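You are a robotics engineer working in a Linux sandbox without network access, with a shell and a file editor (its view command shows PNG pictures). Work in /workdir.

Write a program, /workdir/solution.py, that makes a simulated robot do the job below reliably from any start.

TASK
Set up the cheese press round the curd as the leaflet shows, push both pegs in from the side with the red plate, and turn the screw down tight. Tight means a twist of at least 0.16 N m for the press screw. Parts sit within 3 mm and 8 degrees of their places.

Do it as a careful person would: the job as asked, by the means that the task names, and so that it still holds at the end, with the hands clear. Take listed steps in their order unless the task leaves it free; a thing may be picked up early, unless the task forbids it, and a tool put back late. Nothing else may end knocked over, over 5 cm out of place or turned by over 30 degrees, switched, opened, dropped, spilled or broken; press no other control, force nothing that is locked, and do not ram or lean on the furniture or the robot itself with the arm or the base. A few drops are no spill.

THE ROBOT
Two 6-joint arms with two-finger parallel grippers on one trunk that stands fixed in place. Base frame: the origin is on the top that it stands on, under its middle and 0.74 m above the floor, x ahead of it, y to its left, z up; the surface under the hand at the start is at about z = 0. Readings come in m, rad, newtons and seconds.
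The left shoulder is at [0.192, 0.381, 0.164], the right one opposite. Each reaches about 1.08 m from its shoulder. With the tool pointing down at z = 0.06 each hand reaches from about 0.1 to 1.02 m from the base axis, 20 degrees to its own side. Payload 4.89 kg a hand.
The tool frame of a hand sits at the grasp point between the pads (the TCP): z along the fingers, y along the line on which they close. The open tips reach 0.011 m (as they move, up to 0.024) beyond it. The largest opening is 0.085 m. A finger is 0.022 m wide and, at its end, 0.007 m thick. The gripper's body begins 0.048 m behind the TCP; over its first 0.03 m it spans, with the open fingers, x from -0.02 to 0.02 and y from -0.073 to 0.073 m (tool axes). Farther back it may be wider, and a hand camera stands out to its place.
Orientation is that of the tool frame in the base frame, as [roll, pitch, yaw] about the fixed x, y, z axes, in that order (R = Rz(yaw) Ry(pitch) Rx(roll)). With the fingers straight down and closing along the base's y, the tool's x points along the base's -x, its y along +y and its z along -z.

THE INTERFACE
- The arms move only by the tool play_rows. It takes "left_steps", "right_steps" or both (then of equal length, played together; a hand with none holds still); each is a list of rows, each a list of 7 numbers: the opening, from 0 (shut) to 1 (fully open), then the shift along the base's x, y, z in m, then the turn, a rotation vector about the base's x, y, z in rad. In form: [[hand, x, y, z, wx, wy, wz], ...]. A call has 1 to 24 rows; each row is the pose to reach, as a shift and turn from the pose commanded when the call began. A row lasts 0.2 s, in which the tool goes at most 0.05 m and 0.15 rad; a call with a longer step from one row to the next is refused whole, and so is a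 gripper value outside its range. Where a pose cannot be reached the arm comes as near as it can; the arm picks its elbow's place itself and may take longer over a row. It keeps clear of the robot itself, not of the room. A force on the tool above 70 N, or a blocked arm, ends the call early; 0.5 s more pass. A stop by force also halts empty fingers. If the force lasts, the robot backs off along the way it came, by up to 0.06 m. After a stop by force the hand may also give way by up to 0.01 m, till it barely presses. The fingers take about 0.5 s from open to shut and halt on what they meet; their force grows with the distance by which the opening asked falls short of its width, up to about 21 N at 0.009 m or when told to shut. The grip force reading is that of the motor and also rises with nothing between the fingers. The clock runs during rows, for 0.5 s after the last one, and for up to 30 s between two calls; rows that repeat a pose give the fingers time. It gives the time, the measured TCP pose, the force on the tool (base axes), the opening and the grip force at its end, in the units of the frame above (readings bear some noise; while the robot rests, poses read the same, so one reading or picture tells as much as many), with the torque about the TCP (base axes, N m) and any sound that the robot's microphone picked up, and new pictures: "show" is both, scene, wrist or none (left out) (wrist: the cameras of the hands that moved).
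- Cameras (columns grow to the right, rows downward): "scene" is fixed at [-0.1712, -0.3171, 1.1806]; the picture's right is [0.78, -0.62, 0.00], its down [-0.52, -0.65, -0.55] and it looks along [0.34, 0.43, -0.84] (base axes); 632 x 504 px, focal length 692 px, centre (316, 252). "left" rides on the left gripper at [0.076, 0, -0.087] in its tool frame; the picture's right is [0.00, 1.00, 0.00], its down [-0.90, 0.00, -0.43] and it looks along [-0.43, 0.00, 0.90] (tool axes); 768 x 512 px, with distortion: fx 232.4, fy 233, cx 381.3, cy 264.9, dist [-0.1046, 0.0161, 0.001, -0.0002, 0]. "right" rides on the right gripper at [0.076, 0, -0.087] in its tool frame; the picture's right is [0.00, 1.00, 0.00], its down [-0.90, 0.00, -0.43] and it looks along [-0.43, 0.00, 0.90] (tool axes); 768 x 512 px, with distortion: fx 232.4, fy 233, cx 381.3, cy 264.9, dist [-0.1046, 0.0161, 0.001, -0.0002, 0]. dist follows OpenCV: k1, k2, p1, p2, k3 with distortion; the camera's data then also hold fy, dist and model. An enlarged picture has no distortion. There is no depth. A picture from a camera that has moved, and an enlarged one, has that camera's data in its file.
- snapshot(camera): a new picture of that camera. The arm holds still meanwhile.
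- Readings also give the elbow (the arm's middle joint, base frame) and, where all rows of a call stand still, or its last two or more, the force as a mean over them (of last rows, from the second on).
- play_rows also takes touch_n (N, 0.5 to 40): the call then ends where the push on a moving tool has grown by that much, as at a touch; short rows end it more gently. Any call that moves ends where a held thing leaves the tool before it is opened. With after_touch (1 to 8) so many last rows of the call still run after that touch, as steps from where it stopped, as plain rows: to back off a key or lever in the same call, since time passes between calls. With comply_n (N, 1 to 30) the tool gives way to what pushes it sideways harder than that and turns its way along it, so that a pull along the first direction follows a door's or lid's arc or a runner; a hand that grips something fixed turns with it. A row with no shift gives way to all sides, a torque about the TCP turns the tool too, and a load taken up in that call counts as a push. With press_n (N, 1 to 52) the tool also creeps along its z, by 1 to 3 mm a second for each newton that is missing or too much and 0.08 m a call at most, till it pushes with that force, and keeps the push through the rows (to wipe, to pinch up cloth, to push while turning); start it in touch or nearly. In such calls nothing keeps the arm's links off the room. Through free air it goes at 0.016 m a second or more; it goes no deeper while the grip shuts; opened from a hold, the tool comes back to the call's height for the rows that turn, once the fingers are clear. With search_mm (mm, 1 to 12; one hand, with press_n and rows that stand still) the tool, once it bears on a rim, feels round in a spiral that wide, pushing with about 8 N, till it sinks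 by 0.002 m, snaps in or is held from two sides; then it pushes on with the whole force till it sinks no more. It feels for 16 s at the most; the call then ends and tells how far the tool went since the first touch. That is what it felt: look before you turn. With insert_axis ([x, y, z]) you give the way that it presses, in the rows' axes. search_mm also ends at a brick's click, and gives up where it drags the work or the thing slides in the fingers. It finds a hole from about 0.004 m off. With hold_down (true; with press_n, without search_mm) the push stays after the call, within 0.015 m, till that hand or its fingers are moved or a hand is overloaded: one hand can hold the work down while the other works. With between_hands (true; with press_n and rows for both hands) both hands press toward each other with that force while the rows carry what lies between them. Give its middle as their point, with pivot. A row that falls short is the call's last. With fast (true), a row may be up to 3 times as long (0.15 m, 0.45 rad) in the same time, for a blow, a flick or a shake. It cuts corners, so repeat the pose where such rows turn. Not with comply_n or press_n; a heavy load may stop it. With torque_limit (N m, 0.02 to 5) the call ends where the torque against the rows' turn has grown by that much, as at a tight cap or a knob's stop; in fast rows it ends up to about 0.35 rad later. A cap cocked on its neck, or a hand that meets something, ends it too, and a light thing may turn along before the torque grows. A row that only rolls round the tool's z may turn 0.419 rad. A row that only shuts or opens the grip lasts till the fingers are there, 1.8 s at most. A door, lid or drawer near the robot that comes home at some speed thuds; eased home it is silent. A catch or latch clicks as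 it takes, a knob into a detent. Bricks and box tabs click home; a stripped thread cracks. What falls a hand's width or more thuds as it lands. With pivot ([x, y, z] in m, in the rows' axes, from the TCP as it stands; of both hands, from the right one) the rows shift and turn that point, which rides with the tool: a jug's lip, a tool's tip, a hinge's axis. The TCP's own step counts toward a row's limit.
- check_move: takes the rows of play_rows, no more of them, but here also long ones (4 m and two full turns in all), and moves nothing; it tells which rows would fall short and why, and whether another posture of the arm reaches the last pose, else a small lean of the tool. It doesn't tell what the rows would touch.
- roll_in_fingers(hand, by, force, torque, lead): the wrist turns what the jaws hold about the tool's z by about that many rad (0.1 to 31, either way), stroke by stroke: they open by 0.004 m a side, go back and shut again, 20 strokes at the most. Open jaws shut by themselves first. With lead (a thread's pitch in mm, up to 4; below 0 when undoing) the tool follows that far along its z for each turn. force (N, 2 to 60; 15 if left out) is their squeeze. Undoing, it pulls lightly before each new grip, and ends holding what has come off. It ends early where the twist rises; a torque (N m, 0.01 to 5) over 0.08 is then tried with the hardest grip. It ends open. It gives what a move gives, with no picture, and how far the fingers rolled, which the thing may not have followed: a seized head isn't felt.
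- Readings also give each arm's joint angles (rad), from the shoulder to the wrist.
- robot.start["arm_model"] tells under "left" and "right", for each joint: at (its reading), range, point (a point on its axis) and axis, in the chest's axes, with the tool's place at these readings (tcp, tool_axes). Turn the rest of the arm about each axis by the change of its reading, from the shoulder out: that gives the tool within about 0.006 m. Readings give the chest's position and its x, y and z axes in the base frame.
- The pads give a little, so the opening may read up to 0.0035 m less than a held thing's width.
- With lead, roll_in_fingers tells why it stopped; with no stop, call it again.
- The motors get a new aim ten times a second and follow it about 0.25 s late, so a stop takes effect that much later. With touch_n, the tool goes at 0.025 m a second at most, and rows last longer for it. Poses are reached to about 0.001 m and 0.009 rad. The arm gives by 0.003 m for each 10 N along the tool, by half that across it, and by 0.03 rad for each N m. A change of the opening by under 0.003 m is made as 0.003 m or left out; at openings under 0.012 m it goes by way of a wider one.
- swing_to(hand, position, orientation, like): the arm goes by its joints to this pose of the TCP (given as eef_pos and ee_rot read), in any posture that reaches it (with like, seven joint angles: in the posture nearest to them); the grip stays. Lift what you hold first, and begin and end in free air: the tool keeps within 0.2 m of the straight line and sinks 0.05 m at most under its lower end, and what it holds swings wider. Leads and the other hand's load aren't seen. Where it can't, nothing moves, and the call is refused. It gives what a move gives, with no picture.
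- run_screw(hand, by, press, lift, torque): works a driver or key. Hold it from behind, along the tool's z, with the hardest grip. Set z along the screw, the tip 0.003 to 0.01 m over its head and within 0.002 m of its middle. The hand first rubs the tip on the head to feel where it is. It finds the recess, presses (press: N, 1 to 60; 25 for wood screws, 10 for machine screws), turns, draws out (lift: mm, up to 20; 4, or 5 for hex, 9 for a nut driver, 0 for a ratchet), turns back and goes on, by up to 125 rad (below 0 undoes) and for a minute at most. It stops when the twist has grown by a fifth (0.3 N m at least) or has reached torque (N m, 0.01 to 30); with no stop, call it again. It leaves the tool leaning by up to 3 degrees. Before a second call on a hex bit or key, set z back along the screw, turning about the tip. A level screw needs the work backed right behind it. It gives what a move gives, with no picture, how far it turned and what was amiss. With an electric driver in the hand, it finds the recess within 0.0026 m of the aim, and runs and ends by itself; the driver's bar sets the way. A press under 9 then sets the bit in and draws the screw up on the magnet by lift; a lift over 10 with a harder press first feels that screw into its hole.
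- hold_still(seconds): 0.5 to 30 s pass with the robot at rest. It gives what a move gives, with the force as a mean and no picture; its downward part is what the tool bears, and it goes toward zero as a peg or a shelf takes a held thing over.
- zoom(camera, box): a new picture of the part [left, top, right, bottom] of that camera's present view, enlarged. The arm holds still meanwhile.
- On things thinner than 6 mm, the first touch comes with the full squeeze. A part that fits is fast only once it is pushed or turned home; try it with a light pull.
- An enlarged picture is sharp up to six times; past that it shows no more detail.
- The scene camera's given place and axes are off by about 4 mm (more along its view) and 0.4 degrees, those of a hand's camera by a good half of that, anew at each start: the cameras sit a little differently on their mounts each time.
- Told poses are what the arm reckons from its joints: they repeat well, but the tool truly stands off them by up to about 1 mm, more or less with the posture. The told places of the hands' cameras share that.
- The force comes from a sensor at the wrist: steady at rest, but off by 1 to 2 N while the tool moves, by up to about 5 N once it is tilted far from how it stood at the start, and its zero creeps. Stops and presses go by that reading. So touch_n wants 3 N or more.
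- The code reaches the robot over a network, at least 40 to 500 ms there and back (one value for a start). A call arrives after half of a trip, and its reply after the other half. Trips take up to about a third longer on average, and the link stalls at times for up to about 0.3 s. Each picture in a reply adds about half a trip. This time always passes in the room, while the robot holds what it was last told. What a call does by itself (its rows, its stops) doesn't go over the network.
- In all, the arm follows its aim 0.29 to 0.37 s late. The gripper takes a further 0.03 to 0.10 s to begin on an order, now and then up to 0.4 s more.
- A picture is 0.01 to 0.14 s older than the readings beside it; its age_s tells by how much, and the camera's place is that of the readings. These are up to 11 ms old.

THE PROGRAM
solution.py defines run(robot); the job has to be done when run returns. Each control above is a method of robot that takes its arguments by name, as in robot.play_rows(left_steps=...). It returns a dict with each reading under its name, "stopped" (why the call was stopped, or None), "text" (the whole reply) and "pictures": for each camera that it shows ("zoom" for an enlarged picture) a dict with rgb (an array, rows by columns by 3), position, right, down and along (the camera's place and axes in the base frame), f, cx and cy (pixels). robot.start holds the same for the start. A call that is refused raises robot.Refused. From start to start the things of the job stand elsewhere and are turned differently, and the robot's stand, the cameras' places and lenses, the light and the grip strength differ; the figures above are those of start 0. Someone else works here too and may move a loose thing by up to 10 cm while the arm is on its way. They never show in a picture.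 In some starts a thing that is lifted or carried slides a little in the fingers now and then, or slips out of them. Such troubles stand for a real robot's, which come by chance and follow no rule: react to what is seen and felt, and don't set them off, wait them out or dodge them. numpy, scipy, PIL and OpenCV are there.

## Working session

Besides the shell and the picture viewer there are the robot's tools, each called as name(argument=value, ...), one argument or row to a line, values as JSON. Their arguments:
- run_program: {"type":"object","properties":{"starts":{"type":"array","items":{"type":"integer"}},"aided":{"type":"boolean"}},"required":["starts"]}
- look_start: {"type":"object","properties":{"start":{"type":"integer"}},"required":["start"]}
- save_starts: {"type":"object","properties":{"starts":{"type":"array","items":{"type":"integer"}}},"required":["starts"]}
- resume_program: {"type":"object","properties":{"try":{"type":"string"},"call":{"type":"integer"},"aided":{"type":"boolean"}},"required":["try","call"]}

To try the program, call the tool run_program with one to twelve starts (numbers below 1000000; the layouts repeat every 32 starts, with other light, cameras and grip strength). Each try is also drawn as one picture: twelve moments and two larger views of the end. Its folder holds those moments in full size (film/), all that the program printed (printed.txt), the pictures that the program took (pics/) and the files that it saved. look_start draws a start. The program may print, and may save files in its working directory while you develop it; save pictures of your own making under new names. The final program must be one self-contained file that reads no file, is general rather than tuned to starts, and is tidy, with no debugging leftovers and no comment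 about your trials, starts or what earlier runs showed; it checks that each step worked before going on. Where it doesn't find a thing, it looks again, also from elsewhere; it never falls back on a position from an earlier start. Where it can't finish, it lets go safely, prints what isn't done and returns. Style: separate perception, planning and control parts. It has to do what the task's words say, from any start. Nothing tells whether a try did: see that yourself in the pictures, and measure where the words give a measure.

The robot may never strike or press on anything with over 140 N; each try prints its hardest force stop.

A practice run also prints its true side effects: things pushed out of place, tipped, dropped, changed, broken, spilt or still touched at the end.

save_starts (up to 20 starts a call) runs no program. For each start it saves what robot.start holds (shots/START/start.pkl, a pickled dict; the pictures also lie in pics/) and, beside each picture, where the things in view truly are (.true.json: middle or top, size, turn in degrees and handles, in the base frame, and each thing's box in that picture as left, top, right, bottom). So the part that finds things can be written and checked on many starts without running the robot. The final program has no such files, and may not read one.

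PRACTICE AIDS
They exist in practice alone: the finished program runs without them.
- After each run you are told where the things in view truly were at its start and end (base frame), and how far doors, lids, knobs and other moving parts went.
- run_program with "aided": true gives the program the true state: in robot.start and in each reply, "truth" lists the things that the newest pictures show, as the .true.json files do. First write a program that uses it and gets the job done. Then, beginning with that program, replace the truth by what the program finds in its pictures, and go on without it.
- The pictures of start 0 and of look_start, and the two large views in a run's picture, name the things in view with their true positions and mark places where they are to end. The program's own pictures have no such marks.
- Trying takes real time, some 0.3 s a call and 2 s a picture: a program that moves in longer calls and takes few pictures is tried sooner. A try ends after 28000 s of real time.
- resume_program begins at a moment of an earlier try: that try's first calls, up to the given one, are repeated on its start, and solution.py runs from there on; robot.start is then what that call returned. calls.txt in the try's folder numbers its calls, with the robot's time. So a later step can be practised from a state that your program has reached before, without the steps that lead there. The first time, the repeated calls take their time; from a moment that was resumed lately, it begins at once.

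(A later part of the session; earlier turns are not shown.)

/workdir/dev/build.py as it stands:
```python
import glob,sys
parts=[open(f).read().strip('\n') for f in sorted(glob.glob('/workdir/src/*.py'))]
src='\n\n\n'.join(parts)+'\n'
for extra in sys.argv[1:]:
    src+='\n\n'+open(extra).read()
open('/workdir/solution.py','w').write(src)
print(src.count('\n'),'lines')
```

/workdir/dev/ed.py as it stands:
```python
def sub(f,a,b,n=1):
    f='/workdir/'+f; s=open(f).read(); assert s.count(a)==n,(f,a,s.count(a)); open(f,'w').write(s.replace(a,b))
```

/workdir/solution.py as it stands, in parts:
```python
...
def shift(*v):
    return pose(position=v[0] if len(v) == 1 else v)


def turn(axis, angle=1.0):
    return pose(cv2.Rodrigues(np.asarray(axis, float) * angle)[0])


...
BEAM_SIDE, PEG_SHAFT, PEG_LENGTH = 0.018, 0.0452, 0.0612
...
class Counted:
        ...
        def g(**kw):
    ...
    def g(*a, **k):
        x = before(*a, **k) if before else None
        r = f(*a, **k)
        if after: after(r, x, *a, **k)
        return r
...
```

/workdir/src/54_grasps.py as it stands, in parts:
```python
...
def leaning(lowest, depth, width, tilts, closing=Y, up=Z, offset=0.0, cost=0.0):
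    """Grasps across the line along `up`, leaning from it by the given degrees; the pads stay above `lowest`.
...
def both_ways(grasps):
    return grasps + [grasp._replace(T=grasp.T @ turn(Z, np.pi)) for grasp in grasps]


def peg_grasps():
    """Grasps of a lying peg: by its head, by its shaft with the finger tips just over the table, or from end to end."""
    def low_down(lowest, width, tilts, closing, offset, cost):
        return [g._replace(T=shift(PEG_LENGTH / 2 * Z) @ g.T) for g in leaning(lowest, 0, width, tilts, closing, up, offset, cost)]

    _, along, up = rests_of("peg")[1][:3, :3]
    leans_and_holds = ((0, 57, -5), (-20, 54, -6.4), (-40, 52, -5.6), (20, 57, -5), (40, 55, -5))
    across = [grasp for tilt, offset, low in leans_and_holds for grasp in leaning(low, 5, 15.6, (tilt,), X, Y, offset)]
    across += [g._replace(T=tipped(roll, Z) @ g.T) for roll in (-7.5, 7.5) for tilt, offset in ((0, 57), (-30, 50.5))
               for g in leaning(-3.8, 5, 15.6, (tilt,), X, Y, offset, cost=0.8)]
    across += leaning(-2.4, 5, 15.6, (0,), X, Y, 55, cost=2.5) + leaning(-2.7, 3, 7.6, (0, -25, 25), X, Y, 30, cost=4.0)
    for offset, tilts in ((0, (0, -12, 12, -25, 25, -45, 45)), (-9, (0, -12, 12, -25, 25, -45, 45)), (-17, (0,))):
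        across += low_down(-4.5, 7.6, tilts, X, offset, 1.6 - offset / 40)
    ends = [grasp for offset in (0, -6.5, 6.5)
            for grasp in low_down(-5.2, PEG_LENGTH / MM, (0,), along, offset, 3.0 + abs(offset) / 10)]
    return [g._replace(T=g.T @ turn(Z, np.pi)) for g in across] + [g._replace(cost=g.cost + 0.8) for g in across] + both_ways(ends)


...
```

run_program(
  starts=[242,274,306,338],
  aided=true,
)

```text
start 242: the program ran to its end; ended at 1101 s after 445 calls; force stops 0; side effects: none; picture: runs/066_start242/film.png
truly, at the start (base frame, m): cheese press base middle [0.343, 0.121, 0.021], turned -92.0 degrees; press post middle [0.451, 0.229, 0.096], turned 53.0 degrees; locking peg middle [0.145, -0.235, 0.006], turned 32.0 degrees; press post middle [0.341, -0.043, 0.096], turned -154.0 degrees; locking peg middle [0.153, -0.335, 0.006], turned -88.0 degrees; whey dish middle [0.25, 0.318, 0.012], turned -93.0 degrees; drainer middle [0.277, 0.473, 0.009], turned -88.0 degrees; round curd middle [0.343, 0.603, 0.018], turned -58.0 degrees; mould hoop middle [0.37, 0.309, 0.026], turned -84.0 degrees; follower middle [0.132, 0.127, 0.017], turned 59.0 degrees; pressure block middle [0.312, -0.108, 0.013], turned -93.0 degrees; cross beam middle [0.224, 0.092, 0.015], turned -87.0 degrees; press screw middle [0.458, 0.025, 0.016], turned -179.0 degrees; leaflet middle [0.623, 0.169, 0.133], turned -89.0 degrees; curd saucer middle [0.41, 0.435, 0.004], turned -90.0 degrees; post holder middle [0.445, -0.14, 0.017], turned -90.0 degrees
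truly, at the end (base frame, m): cheese press base middle [0.343, 0.121, 0.021], turned -92.0 degrees; press post middle [0.347, 0.209, 0.107], turned 87.0 degrees; locking peg middle [0.335, 0.033, 0.182], turned -93.0 degrees; press post middle [0.339, 0.033, 0.107], turned -93.0 degrees; locking peg middle [0.343, 0.209, 0.182], turned -92.0 degrees; whey dish middle [0.343, 0.121, 0.048], turned -66.0 degrees; drainer middle [0.343, 0.12, 0.049], turned -170.0 degrees; round curd middle [0.343, 0.121, 0.063], turned -135.0 degrees; mould hoop middle [0.343, 0.121, 0.071], turned -116.0 degrees; follower middle [0.343, 0.121, 0.097], turned 86.0 degrees; pressure block middle [0.343, 0.121, 0.115], turned -80.0 degrees; cross beam middle [0.343, 0.121, 0.169], turned -93.0 degrees; press screw middle [0.343, 0.121, 0.183], turned 55.0 degrees; garden board middle [0.38, -0.715, 0.011], turned -90.0 degrees; leaflet middle [0.619, -0.715, 0.133], turned -90.0 degrees; sugar stick middle [0.224, -0.715, 0.015], turned 0.0 degrees
trouble: the left arm could not go all the way
trouble: the left arm could not go all the way
the press is set up, pegged and tight

start 274: the program ran to its end; ended at 1005 s after 469 calls; force stops 0; side effects: none; picture: runs/066_start274/film.png
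truly, at the start (base frame, m): cheese press base middle [0.343, 0.121, 0.021], turned -92.0 degrees; press post middle [0.451, 0.229, 0.096], turned 53.0 degrees; locking peg middle [0.145, -0.235, 0.006], turned 32.0 degrees; press post middle [0.341, -0.043, 0.096], turned -154.0 degrees; locking peg middle [0.153, -0.335, 0.006], turned -88.0 degrees; whey dish middle [0.25, 0.318, 0.012], turned -93.0 degrees; drainer middle [0.277, 0.473, 0.009], turned -88.0 degrees; round curd middle [0.343, 0.603, 0.018], turned -58.0 degrees; mould hoop middle [0.37, 0.309, 0.026], turned -84.0 degrees; follower middle [0.132, 0.127, 0.017], turned 59.0 degrees; pressure block middle [0.312, -0.108, 0.013], turned -93.0 degrees; cross beam middle [0.224, 0.092, 0.015], turned -87.0 degrees; press screw middle [0.458, 0.025, 0.016], turned -179.0 degrees; leaflet middle [0.623, 0.169, 0.133], turned -89.0 degrees; curd saucer middle [0.41, 0.435, 0.004], turned -90.0 degrees; post holder middle [0.445, -0.14, 0.017], turned -90.0 degrees
truly, at the end (base frame, m): cheese press base middle [0.343, 0.121, 0.021], turned -92.0 degrees; press post middle [0.347, 0.209, 0.107], turned 88.0 degrees; locking peg middle [0.335, 0.033, 0.182], turned -94.0 degrees; press post middle [0.339, 0.033, 0.107], turned -92.0 degrees; locking peg middle [0.342, 0.209, 0.182], turned -95.0 degrees; whey dish middle [0.343, 0.121, 0.048], turned -67.0 degrees; drainer middle [0.343, 0.121, 0.049], turned -166.0 degrees; round curd middle [0.343, 0.121, 0.063], turned -135.0 degrees; mould hoop middle [0.343, 0.121, 0.071], turned -116.0 degrees; follower middle [0.343, 0.121, 0.097], turned 86.0 degrees; pressure block middle [0.343, 0.121, 0.115], turned -81.0 degrees; cross beam middle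 [0.343, 0.121, 0.169], turned -93.0 degrees; press screw middle [0.343, 0.121, 0.183], turned 161.0 degrees; garden board middle [0.38, -0.715, 0.011], turned -90.0 degrees; leaflet middle [0.619, -0.715, 0.133], turned -90.0 degrees; sugar stick middle [0.224, -0.715, 0.015], turned 0.0 degrees
trouble: the left arm could not go all the way
trouble: the left arm could not go all the way
the press is set up, pegged and tight

start 306: the program ran to its end; ended at 969 s after 444 calls; force stops 0; side effects: none; picture: runs/066_start306/film.png
truly, at the start (base frame, m): cheese press base middle [0.343, 0.121, 0.021], turned -93.0 degrees; press post middle [0.451, 0.229, 0.096], turned 53.0 degrees; locking peg middle [0.145, -0.235, 0.006], turned 32.0 degrees; press post middle [0.341, -0.043, 0.096], turned -154.0 degrees; locking peg middle [0.152, -0.335, 0.006], turned -88.0 degrees; whey dish middle [0.25, 0.318, 0.012], turned -93.0 degrees; drainer middle [0.277, 0.473, 0.009], turned -88.0 degrees; round curd middle [0.344, 0.603, 0.018], turned -58.0 degrees; mould hoop middle [0.37, 0.309, 0.026], turned -84.0 degrees; follower middle [0.132, 0.127, 0.017], turned 59.0 degrees; pressure block middle [0.312, -0.108, 0.013], turned -93.0 degrees; cross beam middle [0.224, 0.092, 0.015], turned -87.0 degrees; press screw middle [0.458, 0.025, 0.016], turned -179.0 degrees; post holder middle [0.445, -0.14, 0.017], turned -90.0 degrees; leaflet middle [0.623, 0.168, 0.133], turned -89.0 degrees; curd saucer middle [0.41, 0.435, 0.004], turned -90.0 degrees
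truly, at the end (base frame, m): cheese press base middle [0.343, 0.121, 0.021], turned -93.0 degrees; press post middle [0.347, 0.209, 0.107], turned 87.0 degrees; locking peg middle [0.334, 0.033, 0.182], turned -95.0 degrees; press post middle [0.339, 0.033, 0.107], turned -93.0 degrees; locking peg middle [0.343, 0.209, 0.182], turned -93.0 degrees; whey dish middle [0.343, 0.121, 0.048], turned -66.0 degrees; drainer middle [0.343, 0.121, 0.049], turned -166.0 degrees; round curd middle [0.343, 0.121, 0.063], turned -135.0 degrees; mould hoop middle [0.342, 0.121, 0.071], turned -116.0 degrees; follower middle [0.342, 0.121, 0.097], turned 86.0 degrees; pressure block middle [0.343, 0.122, 0.115], turned -81.0 degrees; cross beam middle [0.343, 0.121, 0.169], turned -93.0 degrees; press screw middle [0.343, 0.121, 0.183], turned 131.0 degrees; garden board middle [0.38, -0.715, 0.011], turned -90.0 degrees; leaflet middle [0.618, -0.715, 0.133], turned -90.0 degrees; sugar stick middle [0.224, -0.715, 0.015], turned 0.0 degrees
trouble: the left arm found no free route
trouble: the left arm could not go all the way
the press is set up, pegged and tight

start 338: the program ran to its end; ended at 960 s after 470 calls; force stops 0; side effects: none; picture: runs/066_start338/film.png
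truly, at the start (base frame, m): cheese press base middle [0.343, 0.121, 0.021], turned -93.0 degrees; press post middle [0.451, 0.229, 0.096], turned 53.0 degrees; locking peg middle [0.145, -0.235, 0.006], turned 32.0 degrees; press post middle [0.341, -0.043, 0.096], turned -154.0 degrees; locking peg middle [0.152, -0.335, 0.006], turned -88.0 degrees; whey dish middle [0.25, 0.318, 0.012], turned -93.0 degrees; drainer middle [0.277, 0.473, 0.009], turned -88.0 degrees; round curd middle [0.344, 0.603, 0.018], turned -58.0 degrees; mould hoop middle [0.37, 0.309, 0.026], turned -84.0 degrees; follower middle [0.132, 0.127, 0.017], turned 59.0 degrees; pressure block middle [0.312, -0.108, 0.013], turned -93.0 degrees; cross beam middle [0.224, 0.092, 0.015], turned -87.0 degrees; press screw middle [0.458, 0.025, 0.016], turned -179.0 degrees; leaflet middle [0.623, 0.168, 0.133], turned -89.0 degrees; post holder middle [0.445, -0.14, 0.017], turned -90.0 degrees; curd saucer middle [0.41, 0.435, 0.004], turned -90.0 degrees
truly, at the end (base frame, m): cheese press base middle [0.343, 0.121, 0.021], turned -93.0 degrees; press post middle [0.347, 0.209, 0.107], turned 87.0 degrees; locking peg middle [0.335, 0.034, 0.182], turned -93.0 degrees; press post middle [0.339, 0.033, 0.107], turned -93.0 degrees; locking peg middle [0.344, 0.208, 0.182], turned -93.0 degrees; whey dish middle [0.343, 0.12, 0.048], turned -67.0 degrees; drainer middle [0.342, 0.12, 0.049], turned -178.0 degrees; round curd middle [0.343, 0.12, 0.063], turned -135.0 degrees; mould hoop middle [0.342, 0.12, 0.071], turned -115.0 degrees; follower middle [0.342, 0.121, 0.097], turned 86.0 degrees; pressure block middle [0.343, 0.121, 0.115], turned -81.0 degrees; cross beam middle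 [0.343, 0.121, 0.169], turned -93.0 degrees; press screw middle [0.343, 0.121, 0.183], turned 131.0 degrees; leaflet middle [0.618, -0.715, 0.133], turned -90.0 degrees; garden board middle [0.38, -0.715, 0.011], turned -90.0 degrees; sugar stick middle [0.224, -0.715, 0.015], turned 0.0 degrees
trouble: the drainer has to be taken another way
trouble: the left arm could not go all the way
the press is set up, pegged and tight
```

```bash
cd /workdir && python dev/build.py; for s in 242 274 306 338; do echo "--- $s"; awk '/== peg/{n++} n>=2' runs/066_start$s/log.txt | grep "== \|TROUBLE\|TEXT\|SHORT\|grip gap\|held peg\|go touch\|STOP" | cut -c1-170 | head -24; done; grep -n -B6 "drainer has to" runs/066_start338/log.txt | cut -c1-200; cat runs/066_start*/log.txt | grep "TRUE MOVE" | grep base
```

```text
3283 lines
--- 242
[319 694s c170] == peg peg left cost 8.41 g3.00 w16/23 tilt 16 side -1 at [ 0.152 -0.335  0.007] park -2.1
[326 746s c172]   TEXT  would meet the robot's body; short by 0.003 m and 0.0 rad) right_eef_pos: [-0.0627, -0.8532, 0.3422] right_ee_rot: [3.14, -0.002,
[326 748s c172]   SHORT [ 3.   6.8 25.8] [1.23 0.6  1.56 2.37 1.39 1.3 ]
[327 750s c172] TROUBLE the left arm could not go all the way
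[329 757s c199] == peg peg left cost 9.32 g1.60 w16/34 tilt 10 side None at [ 0.152 -0.334  0.006] park -2.1
[333 795s c201]   TEXT arm would meet the other arm; short by 0.01 m and 0.052 rad) right_eef_pos: [-0.0634, -0.8532, 0.3421] right_ee_rot: [-3.14, 0.004
[335 797s c201]   TEXT arm would meet the other arm; short by 0.016 m and 0.017 rad) right_eef_pos: [-0.0634, -0.8531, 0.3421] right_ee_rot: [-3.14, 0.00
[335 799s c201]   SHORT [ 1.1 13.3 44.6] [ 1.24  0.61  1.42  2.14  1.43 -1.79]
[336 799s c201]   TEXT arm would meet the other arm; short by 0.004 m and 0.017 rad) right_eef_pos: [-0.0634, -0.8531, 0.3421] right_ee_rot: [-3.14, 0.00
[336 800s c201] TROUBLE the left arm could not go all the way
[337 805s c223] == peg peg left cost 11.89 g2.61 w8/26 tilt 12 side None at [ 0.152 -0.334  0.006] park -2.1
[344 839s c224]     go touch 5 -> False off[-0.6  0.  -0.2] F[ 0.6  0.4 -0.5] gap 25.5
[345 841s c224]     grip gap 8.1 f29.6
[348 845s c224]     held peg 0.87 d[0.  0.2 0.3] r[-0. 61. -2.] e[-1.1 -0.1 -0.4]
[351 849s c224]     held peg 0.90 d[-0.5  0.1  1. ] r[-0. 53. -1.] e[-0.2 -0.5 -1. ]
[354 852s c225]     held peg 0.91 d[-0.4  0.1  1.1] r[-0. 55.  1.] e[-0.6 -0.3 -0.8]
[356 857s c225]     go touch 5 -> False off[0.  0.5 0.3] F[-0.2  0.2  0.9] gap 8.1
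[360 863s c228] == peg peg right cost 2.45 g0.35 w16/34 tilt 26 side -1 at [ 0.24  -0.099  0.006] park -1.0
[370 894s c228]     go touch 5 -> False off[ 0.1 -0.  -0. ] F[ 0.7 -0.6 -1.4] gap 33.6
[371 896s c228]     grip gap 15.9 f29.4
[374 900s c229]     held peg 0.92 d[-0.4 -0.1 -0.1] r[ -0. -11.   4.] e[-0.1  0.3  0.5]
[378 909s c229]     held peg 0.96 d[-0.5 -0.1  0. ] r[ -0. -13.   5.] e[ 0.8 -0.1 -0.6]
[381 912s c230]     held peg 0.95 d[-0.2 -0.2 -0.4] r[  0. -13.   2.] e[0.1 0.1 0.6]
[383 922s c231]     go touch 5 -> False off[-0.5 -0.2 -0.1] F[-0.1 -0.3 -1.1] gap 15.9
--- 274
[336 617s c176] == peg peg left cost 7.78 g2.50 w16/34 tilt 16 side -1 at [ 0.153 -0.334  0.008] park -2.1
[343 666s c177]   TEXT  would meet the robot's body; short by 0.004 m and 0.0 rad) right_eef_pos: [-0.0636, -0.8531, 0.3416] right_ee_rot: [-3.14, -0.002
[343 667s c177]   SHORT [ 3.2  8.8 28.4] [1.23 0.59 1.55 2.36 1.4  1.3 ]
[344 668s c177] TROUBLE the left arm could not go all the way
[345 671s c205] == peg peg left cost 9.82 g2.10 w16/23 tilt 10 side None at [ 0.152 -0.335  0.007] park -2.1
[348 707s c206]   TEXT arm would meet the other arm; short by 0.011 m and 0.052 rad) right_eef_pos: [-0.0636, -0.8531, 0.3416] right_ee_rot: [-3.14, -0.0
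[350 709s c206]   TEXT arm would meet the other arm; short by 0.014 m and 0.017 rad) right_eef_pos: [-0.0636, -0.8531, 0.3416] right_ee_rot: [-3.14, -0.0
[350 710s c206]   SHORT [ 0.7 13.7 45. ] [ 1.24  0.62  1.41  2.12  1.43 -1.79]
[351 711s c206] TROUBLE the left arm could not go all the way
[352 715s c228] == peg peg left cost 12.46 g2.83 w8/26 tilt 0 side None at [ 0.153 -0.335  0.006] park -2.1
[359 749s c228]     go touch 5 -> False off[-0.6 -0.1  0.1] F[ 0.8  0.7 -0.1] gap 25.6
[360 750s c228]     grip gap 8.0 f24.2
[363 754s c229]     held peg 0.90 d[-2.7  0.1  5.8] r[ -1. 126.   7.] e[-3.4 -0.9 -4.3]
[366 758s c229]     held peg 0.88 d[-2.7  0.1  5.7] r[ -1. 131.   6.] e[ 0.7 -3.6 -2.8]
[369 760s c230]     held peg 0.91 d[-2.6  0.2  5.5] r[ -1. 131.   5.] e[ 0.4 -2.9 -3. ]
[371 763s c230]     go touch 5 -> False off[-0.5 -0.4  0.4] F[ 1.1  1.  -0.5] gap 8.0
[375 768s c233] == peg peg right cost 2.59 g0.35 w16/34 tilt 26 side -1 at [ 0.244 -0.096  0.006] park -1.0
[385 795s c233]     go touch 5 -> False off[-0.2  0.5 -0.4] F[-0.3  0.3 -0.9] gap 34.0
[386 796s c233]     grip gap 15.9 f23.7
[389 800s c234]     held peg 0.93 d[-0.5 -0.1  0.4] r[  0. -17.   0.] e[-0.1  0.2 -0.2]
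[393 808s c234]     held peg 0.96 d[-0.8 -0.2  0.6] r[  0. -24.   4.] e[-0.5  0.4 -1.5]
[396 811s c235]     held peg 0.96 d[-0.5 -0.2  0.1] r[  0. -29.   3.] e[-0.3  0.3 -0.2]
[398 818s c236]     go touch 5 -> False off[ 0.5  0.3 -0.4] F[ 0.2  0.2 -1.5] gap 15.9
[406 837s c238]     grip gap 0.0 f19.4
--- 306
[319 592s c173] == peg peg left cost 6.76 g1.60 w16/34 tilt 10 side None at [ 0.153 -0.334  0.007] park -2.1
[324 634s c174]   TEXT arm would meet the other arm; short by 0.004 m and 0.035 rad) right_eef_pos: [-0.0627, -0.8526, 0.3418] right_ee_rot: [3.138, 0.0,
[324 640s c174]   SHORT [ 2.8  2.2 15.6] [ 1.24  0.62  1.38  2.09  1.44 -1.81]
[325 642s c174] TROUBLE the left arm found no free route
[327 648s c202] == peg peg left cost 10.89 g3.00 w16/23 tilt 16 side -1 at [ 0.153 -0.334  0.007] park -2.1
[333 690s c204]   TEXT  would meet the robot's body; short by 0.003 m and 0.0 rad) right_eef_pos: [-0.0634, -0.8533, 0.3419] right_ee_rot: [-3.138, -0.00
[333 691s c204]   SHORT [ 1.9  7.  25.6] [1.23 0.6  1.56 2.38 1.4  1.31]
[334 691s c204]   TEXT  would meet the robot's body; short by 0.003 m and 0.0 rad) right_eef_pos: [-0.0634, -0.8533, 0.3419] right_ee_rot: [-3.138, -0.00
[334 692s c204]   SHORT [ -1.3  -3.5 -13.8] [1.23 0.6  1.56 2.38 1.4  1.31]
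[334 692s c204] TROUBLE the left arm could not go all the way
[335 695s c233] == peg peg left cost 12.54 g2.83 w8/26 tilt 0 side None at [ 0.152 -0.335  0.007] park -2.1
[343 740s c234]     go touch 5 -> False off[ 0.2 -0.3  0.3] F[-0.2 -0.1 -0.3] gap 25.6
[344 742s c234]     grip gap 7.9 f22.4
[347 745s c234]     held peg 0.90 d[-2.4  0.   6.5] r[  1. 197.   3.] e[-3.1 -0.1 -4.1]
[350 749s c235]     held peg 0.84 d[-2.1  0.2  6. ] r[  1. 206.  -1.] e[-0.4 -3.3 -2.9]
[353 751s c235]     held peg 0.83 d[-1.6  0.2  5.5] r[  2. 211.  -5.] e[-0.2 -3.2 -2. ]
[355 754s c235]     go touch 5 -> False off[ 0.4  0.1 -0.3] F[-0.3  0.4 -0.6] gap 7.9
[359 760s c238] == peg peg right cost 2.64 g0.35 w16/34 tilt 26 side -1 at [ 0.241 -0.097  0.006] park -1.0
[369 786s c239]     go touch 5 -> False off[-0.1 -0.4 -0.3] F[1.4 0.6 1.5] gap 33.5
[370 788s c239]     grip gap 15.5 f22.7
[373 791s c239]     held peg 0.92 d[-0.   0.1  0.1] r[ -0. -16.   1.] e[ 0.2 -0.1 -0. ]
[377 799s c240]     held peg 0.96 d[-0.3  0.1  0.3] r[ -2. -19.   8.] e[ 1.   0.5 -0.3]
[380 802s c241]     held peg 0.95 d[ 0.1  0.  -0.2] r[ -0. -21.   1.] e[0.9 0.3 0.2]
[382 809s c242]     go touch 5 -> False off[ 0.2 -0.5 -0.3] F[0.8 0.5 1.2] gap 15.5
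--- 338
[341 626s c206] == peg peg left cost 6.34 g1.85 w16/20 tilt 30 side -1 at [ 0.152 -0.334  0.008] park -2.1
[350 667s c207]   TEXT  would meet the robot's body; short by 0.004 m and 0.0 rad) right_eef_pos: [-0.0633, -0.8532, 0.3425] right_ee_rot: [3.14, -0.002,
[351 668s c207]   TEXT  would meet the robot's body; short by 0.006 m and 0.0 rad) right_eef_pos: [-0.0633, -0.8532, 0.3425] right_ee_rot: [3.14, -0.002,
[351 670s c207]   SHORT [13.4  8.3 28. ] [1.1  0.7  1.49 2.23 1.05 1.13]
[352 670s c207] TROUBLE the left arm could not go all the way
[354 678s c234] == peg peg left cost 9.56 g2.26 w8/26 tilt 25 side None at [ 0.152 -0.335  0.006] park -2.1
[362 715s c235]     go touch 5 -> False off[0.2 0.2 0.3] F[ 1.2  0.3 -0.3] gap 25.7
[363 717s c235]     grip gap 8.0 f39.6
[366 720s c235]     held peg 0.88 d[-1.3  1.   2.7] r[ -5. -99.  21.] e[0.2 0.5 0.2]
[370 725s c235]     held peg 0.92 d[-1.7  0.9  4. ] r[  -6. -154.   25.] e[-0.3 -0.1 -0.8]
[373 727s c236]     held peg 0.91 d[-1.7  0.9  4. ] r[  -6. -167.   25.] e[-0.7 -0.5 -1. ]
[375 730s c236]     go touch 5 -> False off[-0.7 -0.1 -0.1] F[ 1.6 -0.6 -1.8] gap 8.0
[379 735s c239] == peg peg right cost 2.63 g0.35 w16/34 tilt 26 side -1 at [ 0.199 -0.1    0.006] park -1.0
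[389 761s c239]     go touch 5 -> False off[ 0.1 -0.2  0.1] F[ 0.1 -1.   0.2] gap 33.7
[390 763s c239]     grip gap 15.6 f39.7
[393 766s c240]     held peg 0.91 d[-0.3  0.1  0.6] r[-0. -9. -1.] e[ 0.1  0.7 -0.5]
[397 771s c240]     held peg 0.95 d[-0.3  0.1  0.5] r[ -0. -10.   2.] e[ 1.2 -0.5 -0.3]
[400 774s c241]     held peg 0.95 d[-0.4 -0.   0.5] r[  0. -18.  -1.] e[ 1.4 -0.7 -1. ]
[402 781s c242]     go touch 5 -> False off[-0.2 -0.  -0.4] F[-0.3 -0.2  1. ] gap 15.6
[407 786s c245] == screw screw left cost 1.69 g0.00 w52/70 tilt 34 side 0 at [0.458 0.024 0.017] park -1.0
[416 813s c247]     go touch 5 -> False off[-0.  -0.1 -0.5] F[ 1.7 -1.  -2.3] gap 70.0
[417 815s c247]     grip gap 50.0 f39.8
[432 841s c253]     go touch 4 -> True off[ 0.1 -0.4  7.3] F[-1.7 -1.3  3.8] gap 50.0
[450 896s c265]     grip gap 0.0 f30.2
30-[100 239s c111]   seat dish True [-0.3  0.7  6.7]
31-[100 239s c117] == drainer drainer left cost 3.42 g0.32 w76/85 tilt 7 side 0 at [0.277 0.473 0.009] park -1.0
32-[103 250s c117]     refit drainer 0.96 v1 d[-0.2 -0.2 -1. ] r3 e[ 0.3 -0.4 -0.9]
33-[105 251s c118]     refit drainer 0.00 v1 d[0. 0. 0.] r0 e[ 49.3 -66.4  -0.9]
34-[106 251s c118] |     found | drainer 0.93 [0.23 0.54]
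35-[106 251s c118]     relocate True
36:[107 256s c118] TROUBLE the drainer has to be taken another way
```

```bash
cd /workdir && sed -n '1778p;1790p' solution.py && cat > /tmp/e2.py <<'EOF'
exec(open('/workdir/dev/ed.py').read())
sub('src/54_grasps.py', '''        return [g._replace(T=shift(PEG_LENGTH / 2 * Z) @ g.T) for g in leaning(lowest, 0, width, tilts, closing, up, offset, cost)]
''', '''        return [grasp._replace(T=shift(PEG_LENGTH / 2 * Z) @ grasp.T)
                for grasp in leaning(lowest, 0, width, tilts, closing, up, offset, cost)]
''')
sub('src/54_grasps.py', '''    return [g._replace(T=g.T @ turn(Z, np.pi)) for g in across] + [g._replace(cost=g.cost + 0.8) for g in across] + both_ways(ends)
''', '''    return ([g._replace(T=g.T @ turn(Z, np.pi)) for g in across] + [g._replace(cost=g.cost + 0.8) for g in across]
            + both_ways(ends))
''')
EOF
python /tmp/e2.py && python dev/build.py && python /tmp/lint.py && diff /tmp/final_v3.py solution.py; cp solution.py /tmp/final_v4.py; rm -rf /tmp/src_v4; cp -r src /tmp/src_v4
```

```text
        return [g._replace(T=shift(PEG_LENGTH / 2 * Z) @ g.T) for g in leaning(lowest, 0, width, tilts, closing, up, offset, cost)]
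    return [g._replace(T=g.T @ turn(Z, np.pi)) for g in across] + [g._replace(cost=g.cost + 0.8) for g in across] + both_ways(ends)
3285 lines
unused arg limbs eye
unused arg limbs spacing
unused arg depth within
max len 130 0 72
1477,1480c1477,1482
<     def rest_on_base(self, part):
<         """Lifts a loose part onto the base's top if it seems to reach a little into that."""
<         sunk = BASE_TOP - lowest_point(part.kind, inverse(self.base.T) @ part.T)
<         if 0 < sunk < 3.5 * MM and overlap(part, self.base) > 0:
---
>     def raise_sunken(self):
>         """Lifts the loose parts that seem to reach a little into the base's top or into the table."""
>         for part in self.loose():
>             sunk = BASE_TOP - lowest_point(part.kind, inverse(self.base.T) @ part.T)
>             if not (0 < sunk < 3.5 * MM and overlap(part, self.base) > 0):
>                 sunk = max(-lowest_point(part.kind, part.T), 0)
1497,1498c1499
<         for part in self.loose():
<             self.rest_on_base(part)
---
>         self.raise_sunken()
1773a1775,1794
> def peg_grasps():
>     """Grasps of a lying peg: by its head, by its shaft with the finger tips just over the table, or from end to end."""
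>     def low_down(lowest, width, tilts, closing, offset, cost):
>         return [grasp._replace(T=shift(PEG_LENGTH / 2 * Z) @ grasp.T)
>                 for grasp in leaning(lowest, 0, width, tilts, closing, up, offset, cost)]
> 
>     _, along, up = rests_of("peg")[1][:3, :3]
>     leans_and_holds = ((0, 57, -5), (-20, 54, -6.4), (-40, 52, -5.6), (20, 57, -5), (40, 55, -5))
>     across = [grasp for tilt, offset, low in leans_and_holds for grasp in leaning(low, 5, 15.6, (tilt,), X, Y, offset)]
>     across += [g._replace(T=tipped(roll, Z) @ g.T) for roll in (-7.5, 7.5) for tilt, offset in ((0, 57), (-30, 50.5))
>                for g in leaning(-3.8, 5, 15.6, (tilt,), X, Y, offset, cost=0.8)]
>     across += leaning(-2.4, 5, 15.6, (0,), X, Y, 55, cost=2.5) + leaning(-2.7, 3, 7.6, (0, -25, 25), X, Y, 30, cost=4.0)
>     for offset, tilts in ((0, (0, -12, 12, -25, 25, -45, 45)), (-9, (0, -12, 12, -25, 25, -45, 45)), (-17, (0,))):
>         across += low_down(-4.5, 7.6, tilts, X, offset, 1.6 - offset / 40)
>     ends = [grasp for offset in (0, -6.5, 6.5)
>             for grasp in low_down(-5.2, PEG_LENGTH / MM, (0,), along, offset, 3.0 + abs(offset) / 10)]
>     return ([g._replace(T=g.T @ turn(Z, np.pi)) for g in across] + [g._replace(cost=g.cost + 0.8) for g in across]
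>             + both_ways(ends))
> 
> 
1794,1803c1815
<         leans_and_holds = ((0, 57, -5), (-20, 54, -6.4), (-40, 52, -5.6), (20, 57, -5), (40, 55, -5))
<         heads = [grasp for tilt, offset, low in leans_and_holds for grasp in leaning(low, 5, 15.6, (tilt,), X, Y, offset)]
<         heads += [g._replace(T=tipped(roll, Z) @ g.T) for roll in (-7.5, 7.5) for tilt, offset in ((0, 57), (-30, 50.5))
<                   for g in leaning(-3.8, 5, 15.6, (tilt,), X, Y, offset, cost=0.8)]
<         heads += leaning(-2.4, 5, 15.6, (0,), X, Y, 55, cost=2.5)
<         heads += [grasp for offset in (30, 19) for grasp in leaning(-2.5, 3, 7.6, (0, -25, 25, -45, 45), X, Y, offset, cost=2.0)]
<         level = rests_of(kind)[1][:3, :3]
<         ends = both_ways([g._replace(T=shift(PEG_LENGTH / 2 * Z) @ g.T) for offset in (0, -6.5, 6.5) for g in leaning(
<             -5.2, 0, PEG_LENGTH / MM, (0,), level[1], level[2], offset, 3.0 + abs(offset) / 10)])
<         return [g._replace(T=g.T @ turn(Z, np.pi)) for g in heads] + [g._replace(cost=g.cost + 0.8) for g in heads] + ends
---
>         return peg_grasps()
1992c2004
<     strain += sum(2.5 * (np.linalg.norm((tools - missed) * [0.1, 0.1, 0.1, 1], axis=(1, 2)) < 0.015) for missed in arm.missed)
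---
>     strain += 2.5 * arm.misses_at(tools)
2006c2018
<     tools = tools[(tools[:, 2, 2] < -0.35) & (np.abs(tools[:, 2, 1]) < 0.4)]
---
>     tools = tools[(tools[:, 2, 2] < -0.35) & (np.abs(tools[:, 2, 1]) < 0.4) & (arm.misses_at(tools, 6 * MM) < 2)]
2499a2512,2515
>     def misses_at(self, tools, within=0.015):
>         """For each pose, how often the arm has failed to get to one much like it."""
>         return sum(np.linalg.norm((tools - missed) * [0.1, 0.1, 0.1, 1], axis=(1, 2)) < within for missed in self.missed)
> 
2762a2779
>     scene.raise_sunken()
3217,3218d3233
<         if transfer.place.side is None:
<             self.count_setback(f"moving things about did not help with the {kind}")
3226a3242,3243
>         if transfer.place.side is None:
>             self.count_setback(f"moving things about did not help with the {kind}")
3243a3261,3262
>             for arm in self.rig.arms:
>                 arm.missed.clear()
```

run_program(
  starts=[352,353,354,355,356,357,358,359],
)

```text
start 352: the program ran to its end; ended at 1155 s after 542 calls; force stops 0; side effects: none; picture: runs/067_start352/film.png
truly, at the start (base frame, m): cheese press base middle [0.361, 0.31, 0.021], turned -93.0 degrees; press post middle [0.243, 0.046, 0.096], turned -158.0 degrees; locking peg middle [0.264, 0.142, 0.006], turned 11.0 degrees; press post middle [0.145, 0.092, 0.096], turned -155.0 degrees; locking peg middle [0.14, -0.036, 0.006], turned 98.0 degrees; whey dish middle [0.188, 0.529, 0.012], turned 19.0 degrees; drainer middle [0.226, 0.714, 0.009], turned 7.0 degrees; round curd middle [0.515, 0.611, 0.018], turned -93.0 degrees; mould hoop middle [0.42, 0.503, 0.026], turned 135.0 degrees; follower middle [0.118, 0.295, 0.017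], turned 111.0 degrees; pressure block middle [0.095, 0.189, 0.013], turned -154.0 degrees; cross beam middle [0.249, 0.319, 0.015], turned -90.0 degrees; press screw middle [0.516, 0.08, 0.016], turned 165.0 degrees; post holder middle [0.445, 0.06, 0.017], turned -90.0 degrees; gingerbread man middle [0.46, -0.145, 0.045], turned -90.0 degrees; yellow lollipop middle [0.355, -0.157, 0.037], turned -90.0 degrees
truly, at the end (base frame, m): cheese press base middle [0.361, 0.31, 0.021], turned -93.0 degrees; press post middle [0.356, 0.222, 0.107], turned 87.0 degrees; locking peg middle [0.353, 0.222, 0.182], turned -93.0 degrees; press post middle [0.366, 0.397, 0.107], turned -93.0 degrees; locking peg middle [0.363, 0.397, 0.182], turned -93.0 degrees; whey dish middle [0.361, 0.31, 0.048], turned -59.0 degrees; drainer middle [0.36, 0.31, 0.049], turned -71.0 degrees; round curd middle [0.361, 0.31, 0.063], turned -127.0 degrees; mould hoop middle [0.361, 0.309, 0.071], turned 103.0 degrees; follower middle [0.362, 0.309, 0.097], turned 138.0 degrees; pressure block middle [0.362, 0.31, 0.115], turned -172.0 degrees; cross beam middle [0.361, 0.31, 0.169], turned -93.0 degrees; press screw middle [0.361, 0.31, 0.173], turned 172.0 degrees; curd saucer middle [0.41, 0.635, 0.004], turned -90.0 degrees; garden board middle [0.38, -0.515, 0.011], turned -90.0 degrees; leaflet middle [0.618, -0.515, 0.133], turned -90.0 degrees
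truly, parts that move: hall door handle turns from 0 (shut) to 40 (open) degrees: -0 at the start, -0 to -0 on the way, -0 at the end
the press is set up, pegged and tight

start 353: the program ran to its end; ended at 1219 s after 507 calls; force stops 0; side effects: none; picture: runs/067_start353/film.png
truly, at the start (base frame, m): cheese press base middle [0.376, 0.031, 0.021], turned 15.0 degrees; press post middle [0.315, -0.121, 0.096], turned -19.0 degrees; locking peg middle [0.396, -0.112, 0.006], turned -137.0 degrees; press post middle [0.265, -0.248, 0.096], turned -39.0 degrees; locking peg middle [0.534, -0.378, 0.006], turned -99.0 degrees; whey dish middle [0.235, 0.225, 0.012], turned -92.0 degrees; drainer middle [0.222, 0.345, 0.009], turned 94.0 degrees; round curd middle [0.31, 0.348, 0.018], turned -177.0 degrees; mould hoop middle [0.383, 0.192, 0.026], turned -150.0 degrees; follower middle [0.119, -0.179, 0.017], turned -117.0 degrees; pressure block middle [0.185, -0.372, 0.013], turned -91.0 degrees; cross beam middle [0.164, 0.021, 0.015], turned -106.0 degrees; press screw middle [0.359, -0.301, 0.016], turned 150.0 degrees; leaflet middle [0.629, 0.058, 0.133], turned -90.0 degrees; gingerbread man middle [0.46, -0.445, 0.045], turned -90.0 degrees; post holder middle [0.446, -0.24, 0.017], turned -90.0 degrees
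truly, at the end (base frame, m): cheese press base middle [0.376, 0.031, 0.021], turned 15.0 degrees; press post middle [0.291, 0.008, 0.107], turned 15.0 degrees; locking peg middle [0.463, 0.049, 0.182], turned 15.0 degrees; press post middle [0.461, 0.053, 0.107], turned 15.0 degrees; locking peg middle [0.292, 0.003, 0.182], turned 16.0 degrees; whey dish middle [0.376, 0.03, 0.048], turned -91.0 degrees; drainer middle [0.376, 0.031, 0.049], turned 49.0 degrees; round curd middle [0.376, 0.031, 0.063], turned 140.0 degrees; mould hoop middle [0.376, 0.031, 0.071], turned -165.0 degrees; follower middle [0.375, 0.031, 0.097], turned -87.0 degrees; pressure block middle [0.376, 0.031, 0.115], turned -33.0 degrees; cross beam middle [0.377, 0.031, 0.169], turned -165.0 degrees; press screw middle [0.377, 0.031, 0.173], turned -160.0 degrees; door gable middle [0.475, -0.575, 0.059], turned -90.0 degrees; side wall middle [0.375, -0.575, 0.038], turned -90.0 degrees; garden board middle [0.38, -0.815, 0.011], turned -90.0 degrees
the press is set up, pegged and tight

start 354: the program ran to its end; ended at 1073 s after 522 calls; force stops 0; side effects: none; picture: runs/067_start354/film.png
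truly, at the start (base frame, m): cheese press base middle [0.349, 0.012, 0.021], turned 91.0 degrees; press post middle [0.181, -0.185, 0.096], turned 175.0 degrees; locking peg middle [0.315, -0.348, 0.006], turned -2.0 degrees; press post middle [0.592, -0.237, 0.096], turned 13.0 degrees; locking peg middle [0.252, -0.197, 0.006], turned 58.0 degrees; whey dish middle [0.144, 0.274, 0.012], turned 128.0 degrees; drainer middle [0.319, 0.472, 0.009], turned -74.0 degrees; round curd middle [0.273, 0.362, 0.018], turned 87.0 degrees; mould hoop middle [0.432, 0.228, 0.026], turned 36.0 degrees; follower middle [0.355, -0.174, 0.017], turned -59.0 degrees; pressure block middle [0.247, -0.261, 0.013], turned 96.0 degrees; press screw middle [0.406, -0.338, 0.016], turned -146.0 degrees; leaflet middle [0.61, 0.028, 0.133], turned -89.0 degrees; gingerbread man middle [0.46, -0.445, 0.045], turned -90.0 degrees; post holder middle [0.445, -0.24, 0.017], turned -90.0 degrees; door gable middle [0.475, -0.575, 0.059], turned -90.0 degrees
truly, at the end (base frame, m): cheese press base middle [0.349, 0.012, 0.021], turned 91.0 degrees; press post middle [0.35, -0.076, 0.107], turned -89.0 degrees; locking peg middle [0.354, -0.076, 0.182], turned 91.0 degrees; press post middle [0.347, 0.1, 0.107], turned 91.0 degrees; locking peg middle [0.351, 0.1, 0.182], turned 91.0 degrees; whey dish middle [0.349, 0.011, 0.048], turned 129.0 degrees; drainer middle [0.349, 0.012, 0.049], turned -162.0 degrees; round curd middle [0.349, 0.012, 0.063], turned 29.0 degrees; mould hoop middle [0.349, 0.012, 0.071], turned 22.0 degrees; follower middle [0.348, 0.013, 0.097], turned -42.0 degrees; pressure block middle [0.349, 0.013, 0.115], turned 127.0 degrees; cross beam middle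 [0.349, 0.012, 0.169], turned -89.0 degrees; press screw middle [0.349, 0.012, 0.173], turned -111.0 degrees; door gable middle [0.475, -0.575, 0.059], turned -90.0 degrees; side wall middle [0.375, -0.575, 0.038], turned -90.0 degrees; garden board middle [0.38, -0.815, 0.011], turned -90.0 degrees
the press is set up, pegged and tight

start 355: the program ran to its end; ended at 1142 s after 561 calls; force stops 0; side effects: none; picture: runs/067_start355/film.png
truly, at the start (base frame, m): cheese press base middle [0.362, 0.306, 0.021], turned -88.0 degrees; press post middle [0.083, -0.067, 0.096], turned -154.0 degrees; locking peg middle [0.556, -0.041, 0.006], turned -53.0 degrees; press post middle [0.477, 0.369, 0.096], turned -69.0 degrees; locking peg middle [0.214, 0.15, 0.006], turned -59.0 degrees; whey dish middle [0.262, 0.543, 0.012], turned -87.0 degrees; drainer middle [0.144, 0.682, 0.009], turned -149.0 degrees; round curd middle [0.315, 0.67, 0.018], turned -103.0 degrees; mould hoop middle [0.392, 0.51, 0.026], turned 113.0 degrees; follower middle [0.155, 0.266, 0.017], turned 77.0 degrees; pressure block middle [0.332, 0.085, 0.013], turned -179.0 degrees; cross beam middle [0.239, 0.333, 0.015], turned -86.0 degrees; press screw middle [0.248, 0.065, 0.016], turned -95.0 degrees; post holder middle [0.445, 0.06, 0.017], turned -90.0 degrees; yellow lollipop middle [0.355, -0.157, 0.037], turned -90.0 degrees; red lollipop middle [0.27, -0.133, 0.037], turned -90.0 degrees
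truly, at the end (base frame, m): cheese press base middle [0.362, 0.306, 0.021], turned -88.0 degrees; press post middle [0.365, 0.217, 0.107], turned -88.0 degrees; locking peg middle [0.355, 0.393, 0.182], turned -88.0 degrees; press post middle [0.358, 0.394, 0.107], turned 92.0 degrees; locking peg middle [0.362, 0.217, 0.182], turned -88.0 degrees; whey dish middle [0.362, 0.305, 0.048], turned -147.0 degrees; drainer middle [0.362, 0.305, 0.049], turned 107.0 degrees; round curd middle [0.362, 0.306, 0.063], turned -161.0 degrees; mould hoop middle [0.362, 0.305, 0.071], turned 85.0 degrees; follower middle [0.362, 0.305, 0.097], turned 109.0 degrees; pressure block middle [0.363, 0.306, 0.115], turned -177.0 degrees; cross beam middle [0.362, 0.305, 0.169], turned -88.0 degrees; press screw middle [0.362, 0.305, 0.173], turned 25.0 degrees; curd saucer middle [0.41, 0.635, 0.004], turned -90.0 degrees; garden board middle [0.38, -0.515, 0.011], turned -90.0 degrees; leaflet middle [0.618, -0.515, 0.133], turned -90.0 degrees
trouble: the beam slipped out of the left hand
trouble: the left hand's grip was unsteady
the press is set up, pegged and tight

start 356: the program ran to its end; ended at 1231 s after 594 calls; force stops 0; side effects: none; picture: runs/067_start356/film.png
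truly, at the start (base frame, m): cheese press base middle [0.352, 0.019, 0.021], turned -98.0 degrees; press post middle [0.104, -0.24, 0.014], turned -154.0 degrees; locking peg middle [0.068, -0.113, 0.006], turned -75.0 degrees; press post middle [0.592, -0.245, 0.096], turned 164.0 degrees; locking peg middle [0.562, -0.31, 0.006], turned -15.0 degrees; whey dish middle [0.093, 0.2, 0.012], turned 116.0 degrees; drainer middle [0.255, 0.383, 0.009], turned 35.0 degrees; round curd middle [0.245, 0.264, 0.018], turned 140.0 degrees; mould hoop middle [0.113, -0.032, 0.026], turned 129.0 degrees; follower middle [0.291, -0.169, 0.017], turned 112.0 degrees; pressure block middle [0.267, -0.253, 0.013], turned 43.0 degrees; cross beam middle [0.23, 0.015, 0.015], turned -90.0 degrees; press screw middle [0.356, -0.372, 0.016], turned -162.0 degrees; leaflet middle [0.599, 0.082, 0.133], turned -84.0 degrees; gingerbread man middle [0.46, -0.445, 0.045], turned -90.0 degrees; door gable middle [0.475, -0.575, 0.059], turned -90.0 degrees
truly, at the end (base frame, m): cheese press base middle [0.352, 0.019, 0.021], turned -98.0 degrees; press post middle [0.365, 0.106, 0.107], turned -99.0 degrees; locking peg middle [0.335, -0.068, 0.182], turned -99.0 degrees; press post middle [0.339, -0.069, 0.107], turned -98.0 degrees; locking peg middle [0.362, 0.106, 0.182], turned -99.0 degrees; whey dish middle [0.352, 0.018, 0.048], turned 139.0 degrees; drainer middle [0.352, 0.019, 0.049], turned -61.0 degrees; round curd middle [0.352, 0.018, 0.063], turned 115.0 degrees; mould hoop middle [0.352, 0.019, 0.071], turned 150.0 degrees; follower middle [0.352, 0.018, 0.097], turned 134.0 degrees; pressure block middle [0.351, 0.018, 0.115], turned 79.0 degrees; cross beam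 middle [0.352, 0.019, 0.169], turned -99.0 degrees; press screw middle [0.352, 0.019, 0.173], turned -159.0 degrees; door gable middle [0.475, -0.575, 0.059], turned -90.0 degrees; side wall middle [0.375, -0.575, 0.038], turned -90.0 degrees; garden board middle [0.38, -0.815, 0.011], turned -90.0 degrees
trouble: the screw is not where it was put
the press is set up, pegged and tight

start 357: the program ran to its end; ended at 1421 s after 602 calls; force stops 0; side effects: none; picture: runs/067_start357/film.png
truly, at the start (base frame, m): cheese press base middle [0.414, -0.1, 0.021], turned -76.0 degrees; press post middle [0.27, -0.286, 0.096], turned -3.0 degrees; locking peg middle [0.349, -0.289, 0.006], turned -54.0 degrees; press post middle [0.295, -0.366, 0.096], turned 148.0 degrees; locking peg middle [0.131, -0.315, 0.01], turned -118.0 degrees; whey dish middle [0.2, 0.11, 0.012], turned 130.0 degrees; round curd middle [0.316, 0.297, 0.018], turned -81.0 degrees; mould hoop middle [0.437, 0.11, 0.026], turned -111.0 degrees; follower middle [0.253, -0.193, 0.017], turned 13.0 degrees; pressure block middle [0.567, -0.377, 0.013], turned -171.0 degrees; cross beam middle [0.118, -0.111, 0.015], turned 100.0 degrees; press screw middle [0.568, -0.478, 0.016], turned -171.0 degrees; gingerbread man middle [0.46, -0.545, 0.045], turned -90.0 degrees; yellow lollipop middle [0.355, -0.557, 0.037], turned -90.0 degrees; door gable middle [0.475, -0.675, 0.059], turned -90.0 degrees; leaflet middle [0.619, -0.045, 0.133], turned -90.0 degrees
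truly, at the end (base frame, m): cheese press base middle [0.414, -0.1, 0.021], turned -76.0 degrees; press post middle [0.392, -0.015, 0.107], turned 105.0 degrees; locking peg middle [0.432, -0.186, 0.182], turned -76.0 degrees; press post middle [0.436, -0.185, 0.107], turned -76.0 degrees; locking peg middle [0.389, -0.016, 0.182], turned -76.0 degrees; whey dish middle [0.415, -0.1, 0.048], turned 144.0 degrees; drainer middle [0.414, -0.1, 0.049], turned 101.0 degrees; round curd middle [0.415, -0.1, 0.063], turned -127.0 degrees; mould hoop middle [0.414, -0.1, 0.071], turned -127.0 degrees; follower middle [0.414, -0.1, 0.097], turned 12.0 degrees; pressure block middle [0.414, -0.1, 0.115], turned -127.0 degrees; cross beam middle [0.414, -0.1, 0.169], turned 104.0 degrees; press screw middle [0.414, -0.1, 0.173], turned -157.0 degrees; door gable middle [0.475, -0.675, 0.059], turned -90.0 degrees; side wall middle [0.375, -0.675, 0.038], turned -90.0 degrees; yellow lollipop middle [0.355, -0.557, 0.037], turned -90.0 degrees
truly, parts that move: hall door turns from 0 (shut) to 100 (open) degrees: 69 at the start, 69 to 69 on the way, 69 at the end
trouble: the right arm was stopped: stopped in row 5 (right hand): the arm was blocked (forearm on something outside); the commanded pose is now the measured one
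trouble: the left arm found no free route
the press is set up, pegged and tight

start 358: the program ran to its end; ended at 1219 s after 548 calls; force stops 0; side effects: none; picture: runs/067_start358/film.png
truly, at the start (base frame, m): cheese press base middle [0.339, 0.014, 0.021], turned -91.0 degrees; press post middle [0.297, -0.171, 0.096], turned -4.0 degrees; locking peg middle [0.349, -0.207, 0.007], turned 16.0 degrees; press post middle [0.14, -0.2, 0.096], turned -24.0 degrees; locking peg middle [0.353, -0.376, 0.006], turned 121.0 degrees; whey dish middle [0.145, 0.224, 0.012], turned 101.0 degrees; drainer middle [0.249, 0.362, 0.009], turned 104.0 degrees; round curd middle [0.385, 0.435, 0.018], turned -180.0 degrees; mould hoop middle [0.381, 0.228, 0.026], turned 29.0 degrees; follower middle [0.173, -0.353, 0.017], turned 94.0 degrees; pressure block middle [0.456, -0.108, 0.013], turned -80.0 degrees; cross beam middle [0.143, 0.009, 0.015], turned -66.0 degrees; press screw middle [0.466, 0.089, 0.016], turned 72.0 degrees; leaflet middle [0.624, 0.052, 0.133], turned -89.0 degrees; post holder middle [0.445, -0.24, 0.017], turned -90.0 degrees; gingerbread man middle [0.46, -0.445, 0.045], turned -90.0 degrees
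truly, at the end (base frame, m): cheese press base middle [0.339, 0.014, 0.021], turned -91.0 degrees; press post middle [0.337, -0.074, 0.107], turned 89.0 degrees; locking peg middle [0.332, -0.074, 0.182], turned -90.0 degrees; press post middle [0.34, 0.102, 0.107], turned 89.0 degrees; locking peg middle [0.336, 0.102, 0.182], turned -91.0 degrees; whey dish middle [0.338, 0.014, 0.048], turned 71.0 degrees; drainer middle [0.339, 0.014, 0.049], turned 43.0 degrees; round curd middle [0.339, 0.014, 0.063], turned 118.0 degrees; mould hoop middle [0.339, 0.015, 0.071], turned -3.0 degrees; follower middle [0.34, 0.015, 0.097], turned 160.0 degrees; pressure block middle [0.34, 0.014, 0.115], turned -81.0 degrees; cross beam middle [0.338, 0.014, 0.169], turned -91.0 degrees; press screw middle [0.338, 0.014, 0.173], turned 124.0 degrees; door gable middle [0.475, -0.575, 0.059], turned -90.0 degrees; side wall middle [0.375, -0.575, 0.038], turned -90.0 degrees; garden board middle [0.38, -0.815, 0.011], turned -90.0 degrees
trouble: the follower is not where it was seen
the press is set up, pegged and tight

start 359: the program ran to its end; ended at 1249 s after 529 calls; force stops 0; side effects: none; picture: runs/067_start359/film.png
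truly, at the start (base frame, m): cheese press base middle [0.368, 0.017, 0.021], turned -87.0 degrees; press post middle [0.381, -0.247, 0.096], turned 0.0 degrees; locking peg middle [0.175, -0.217, 0.006], turned -151.0 degrees; press post middle [0.483, -0.071, 0.096], turned 132.0 degrees; locking peg middle [0.315, -0.249, 0.006], turned 56.0 degrees; whey dish middle [0.291, 0.228, 0.012], turned -90.0 degrees; drainer middle [0.164, 0.252, 0.009], turned -145.0 degrees; round curd middle [0.438, 0.213, 0.018], turned 53.0 degrees; mould hoop middle [0.301, 0.457, 0.026], turned 136.0 degrees; follower middle [0.335, -0.159, 0.017], turned 17.0 degrees; pressure block middle [0.44, -0.373, 0.013], turned 154.0 degrees; cross beam middle [0.241, -0.071, 0.015], turned 86.0 degrees; press screw middle [0.035, -0.177, 0.016], turned -81.0 degrees; leaflet middle [0.627, 0.066, 0.133], turned -90.0 degrees; post holder middle [0.445, -0.24, 0.017], turned -90.0 degrees; gingerbread man middle [0.46, -0.445, 0.045], turned -90.0 degrees
truly, at the end (base frame, m): cheese press base middle [0.368, 0.017, 0.021], turned -87.0 degrees; press post middle [0.373, -0.071, 0.107], turned 93.0 degrees; locking peg middle [0.369, -0.072, 0.182], turned -85.0 degrees; press post middle [0.363, 0.105, 0.107], turned 93.0 degrees; locking peg middle [0.36, 0.104, 0.182], turned -87.0 degrees; whey dish middle [0.368, 0.016, 0.048], turned -101.0 degrees; drainer middle [0.367, 0.016, 0.049], turned -157.0 degrees; round curd middle [0.367, 0.016, 0.063], turned 25.0 degrees; mould hoop middle [0.368, 0.017, 0.071], turned 64.0 degrees; follower middle [0.368, 0.017, 0.097], turned 35.0 degrees; pressure block middle [0.368, 0.017, 0.115], turned 172.0 degrees; cross beam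 middle [0.368, 0.017, 0.169], turned 93.0 degrees; press screw middle [0.368, 0.017, 0.173], turned -155.0 degrees; door gable middle [0.475, -0.575, 0.059], turned -90.0 degrees; side wall middle [0.375, -0.575, 0.038], turned -90.0 degrees; garden board middle [0.38, -0.815, 0.011], turned -90.0 degrees
trouble: the curd is not where it was seen
the press is set up, pegged and tight
```

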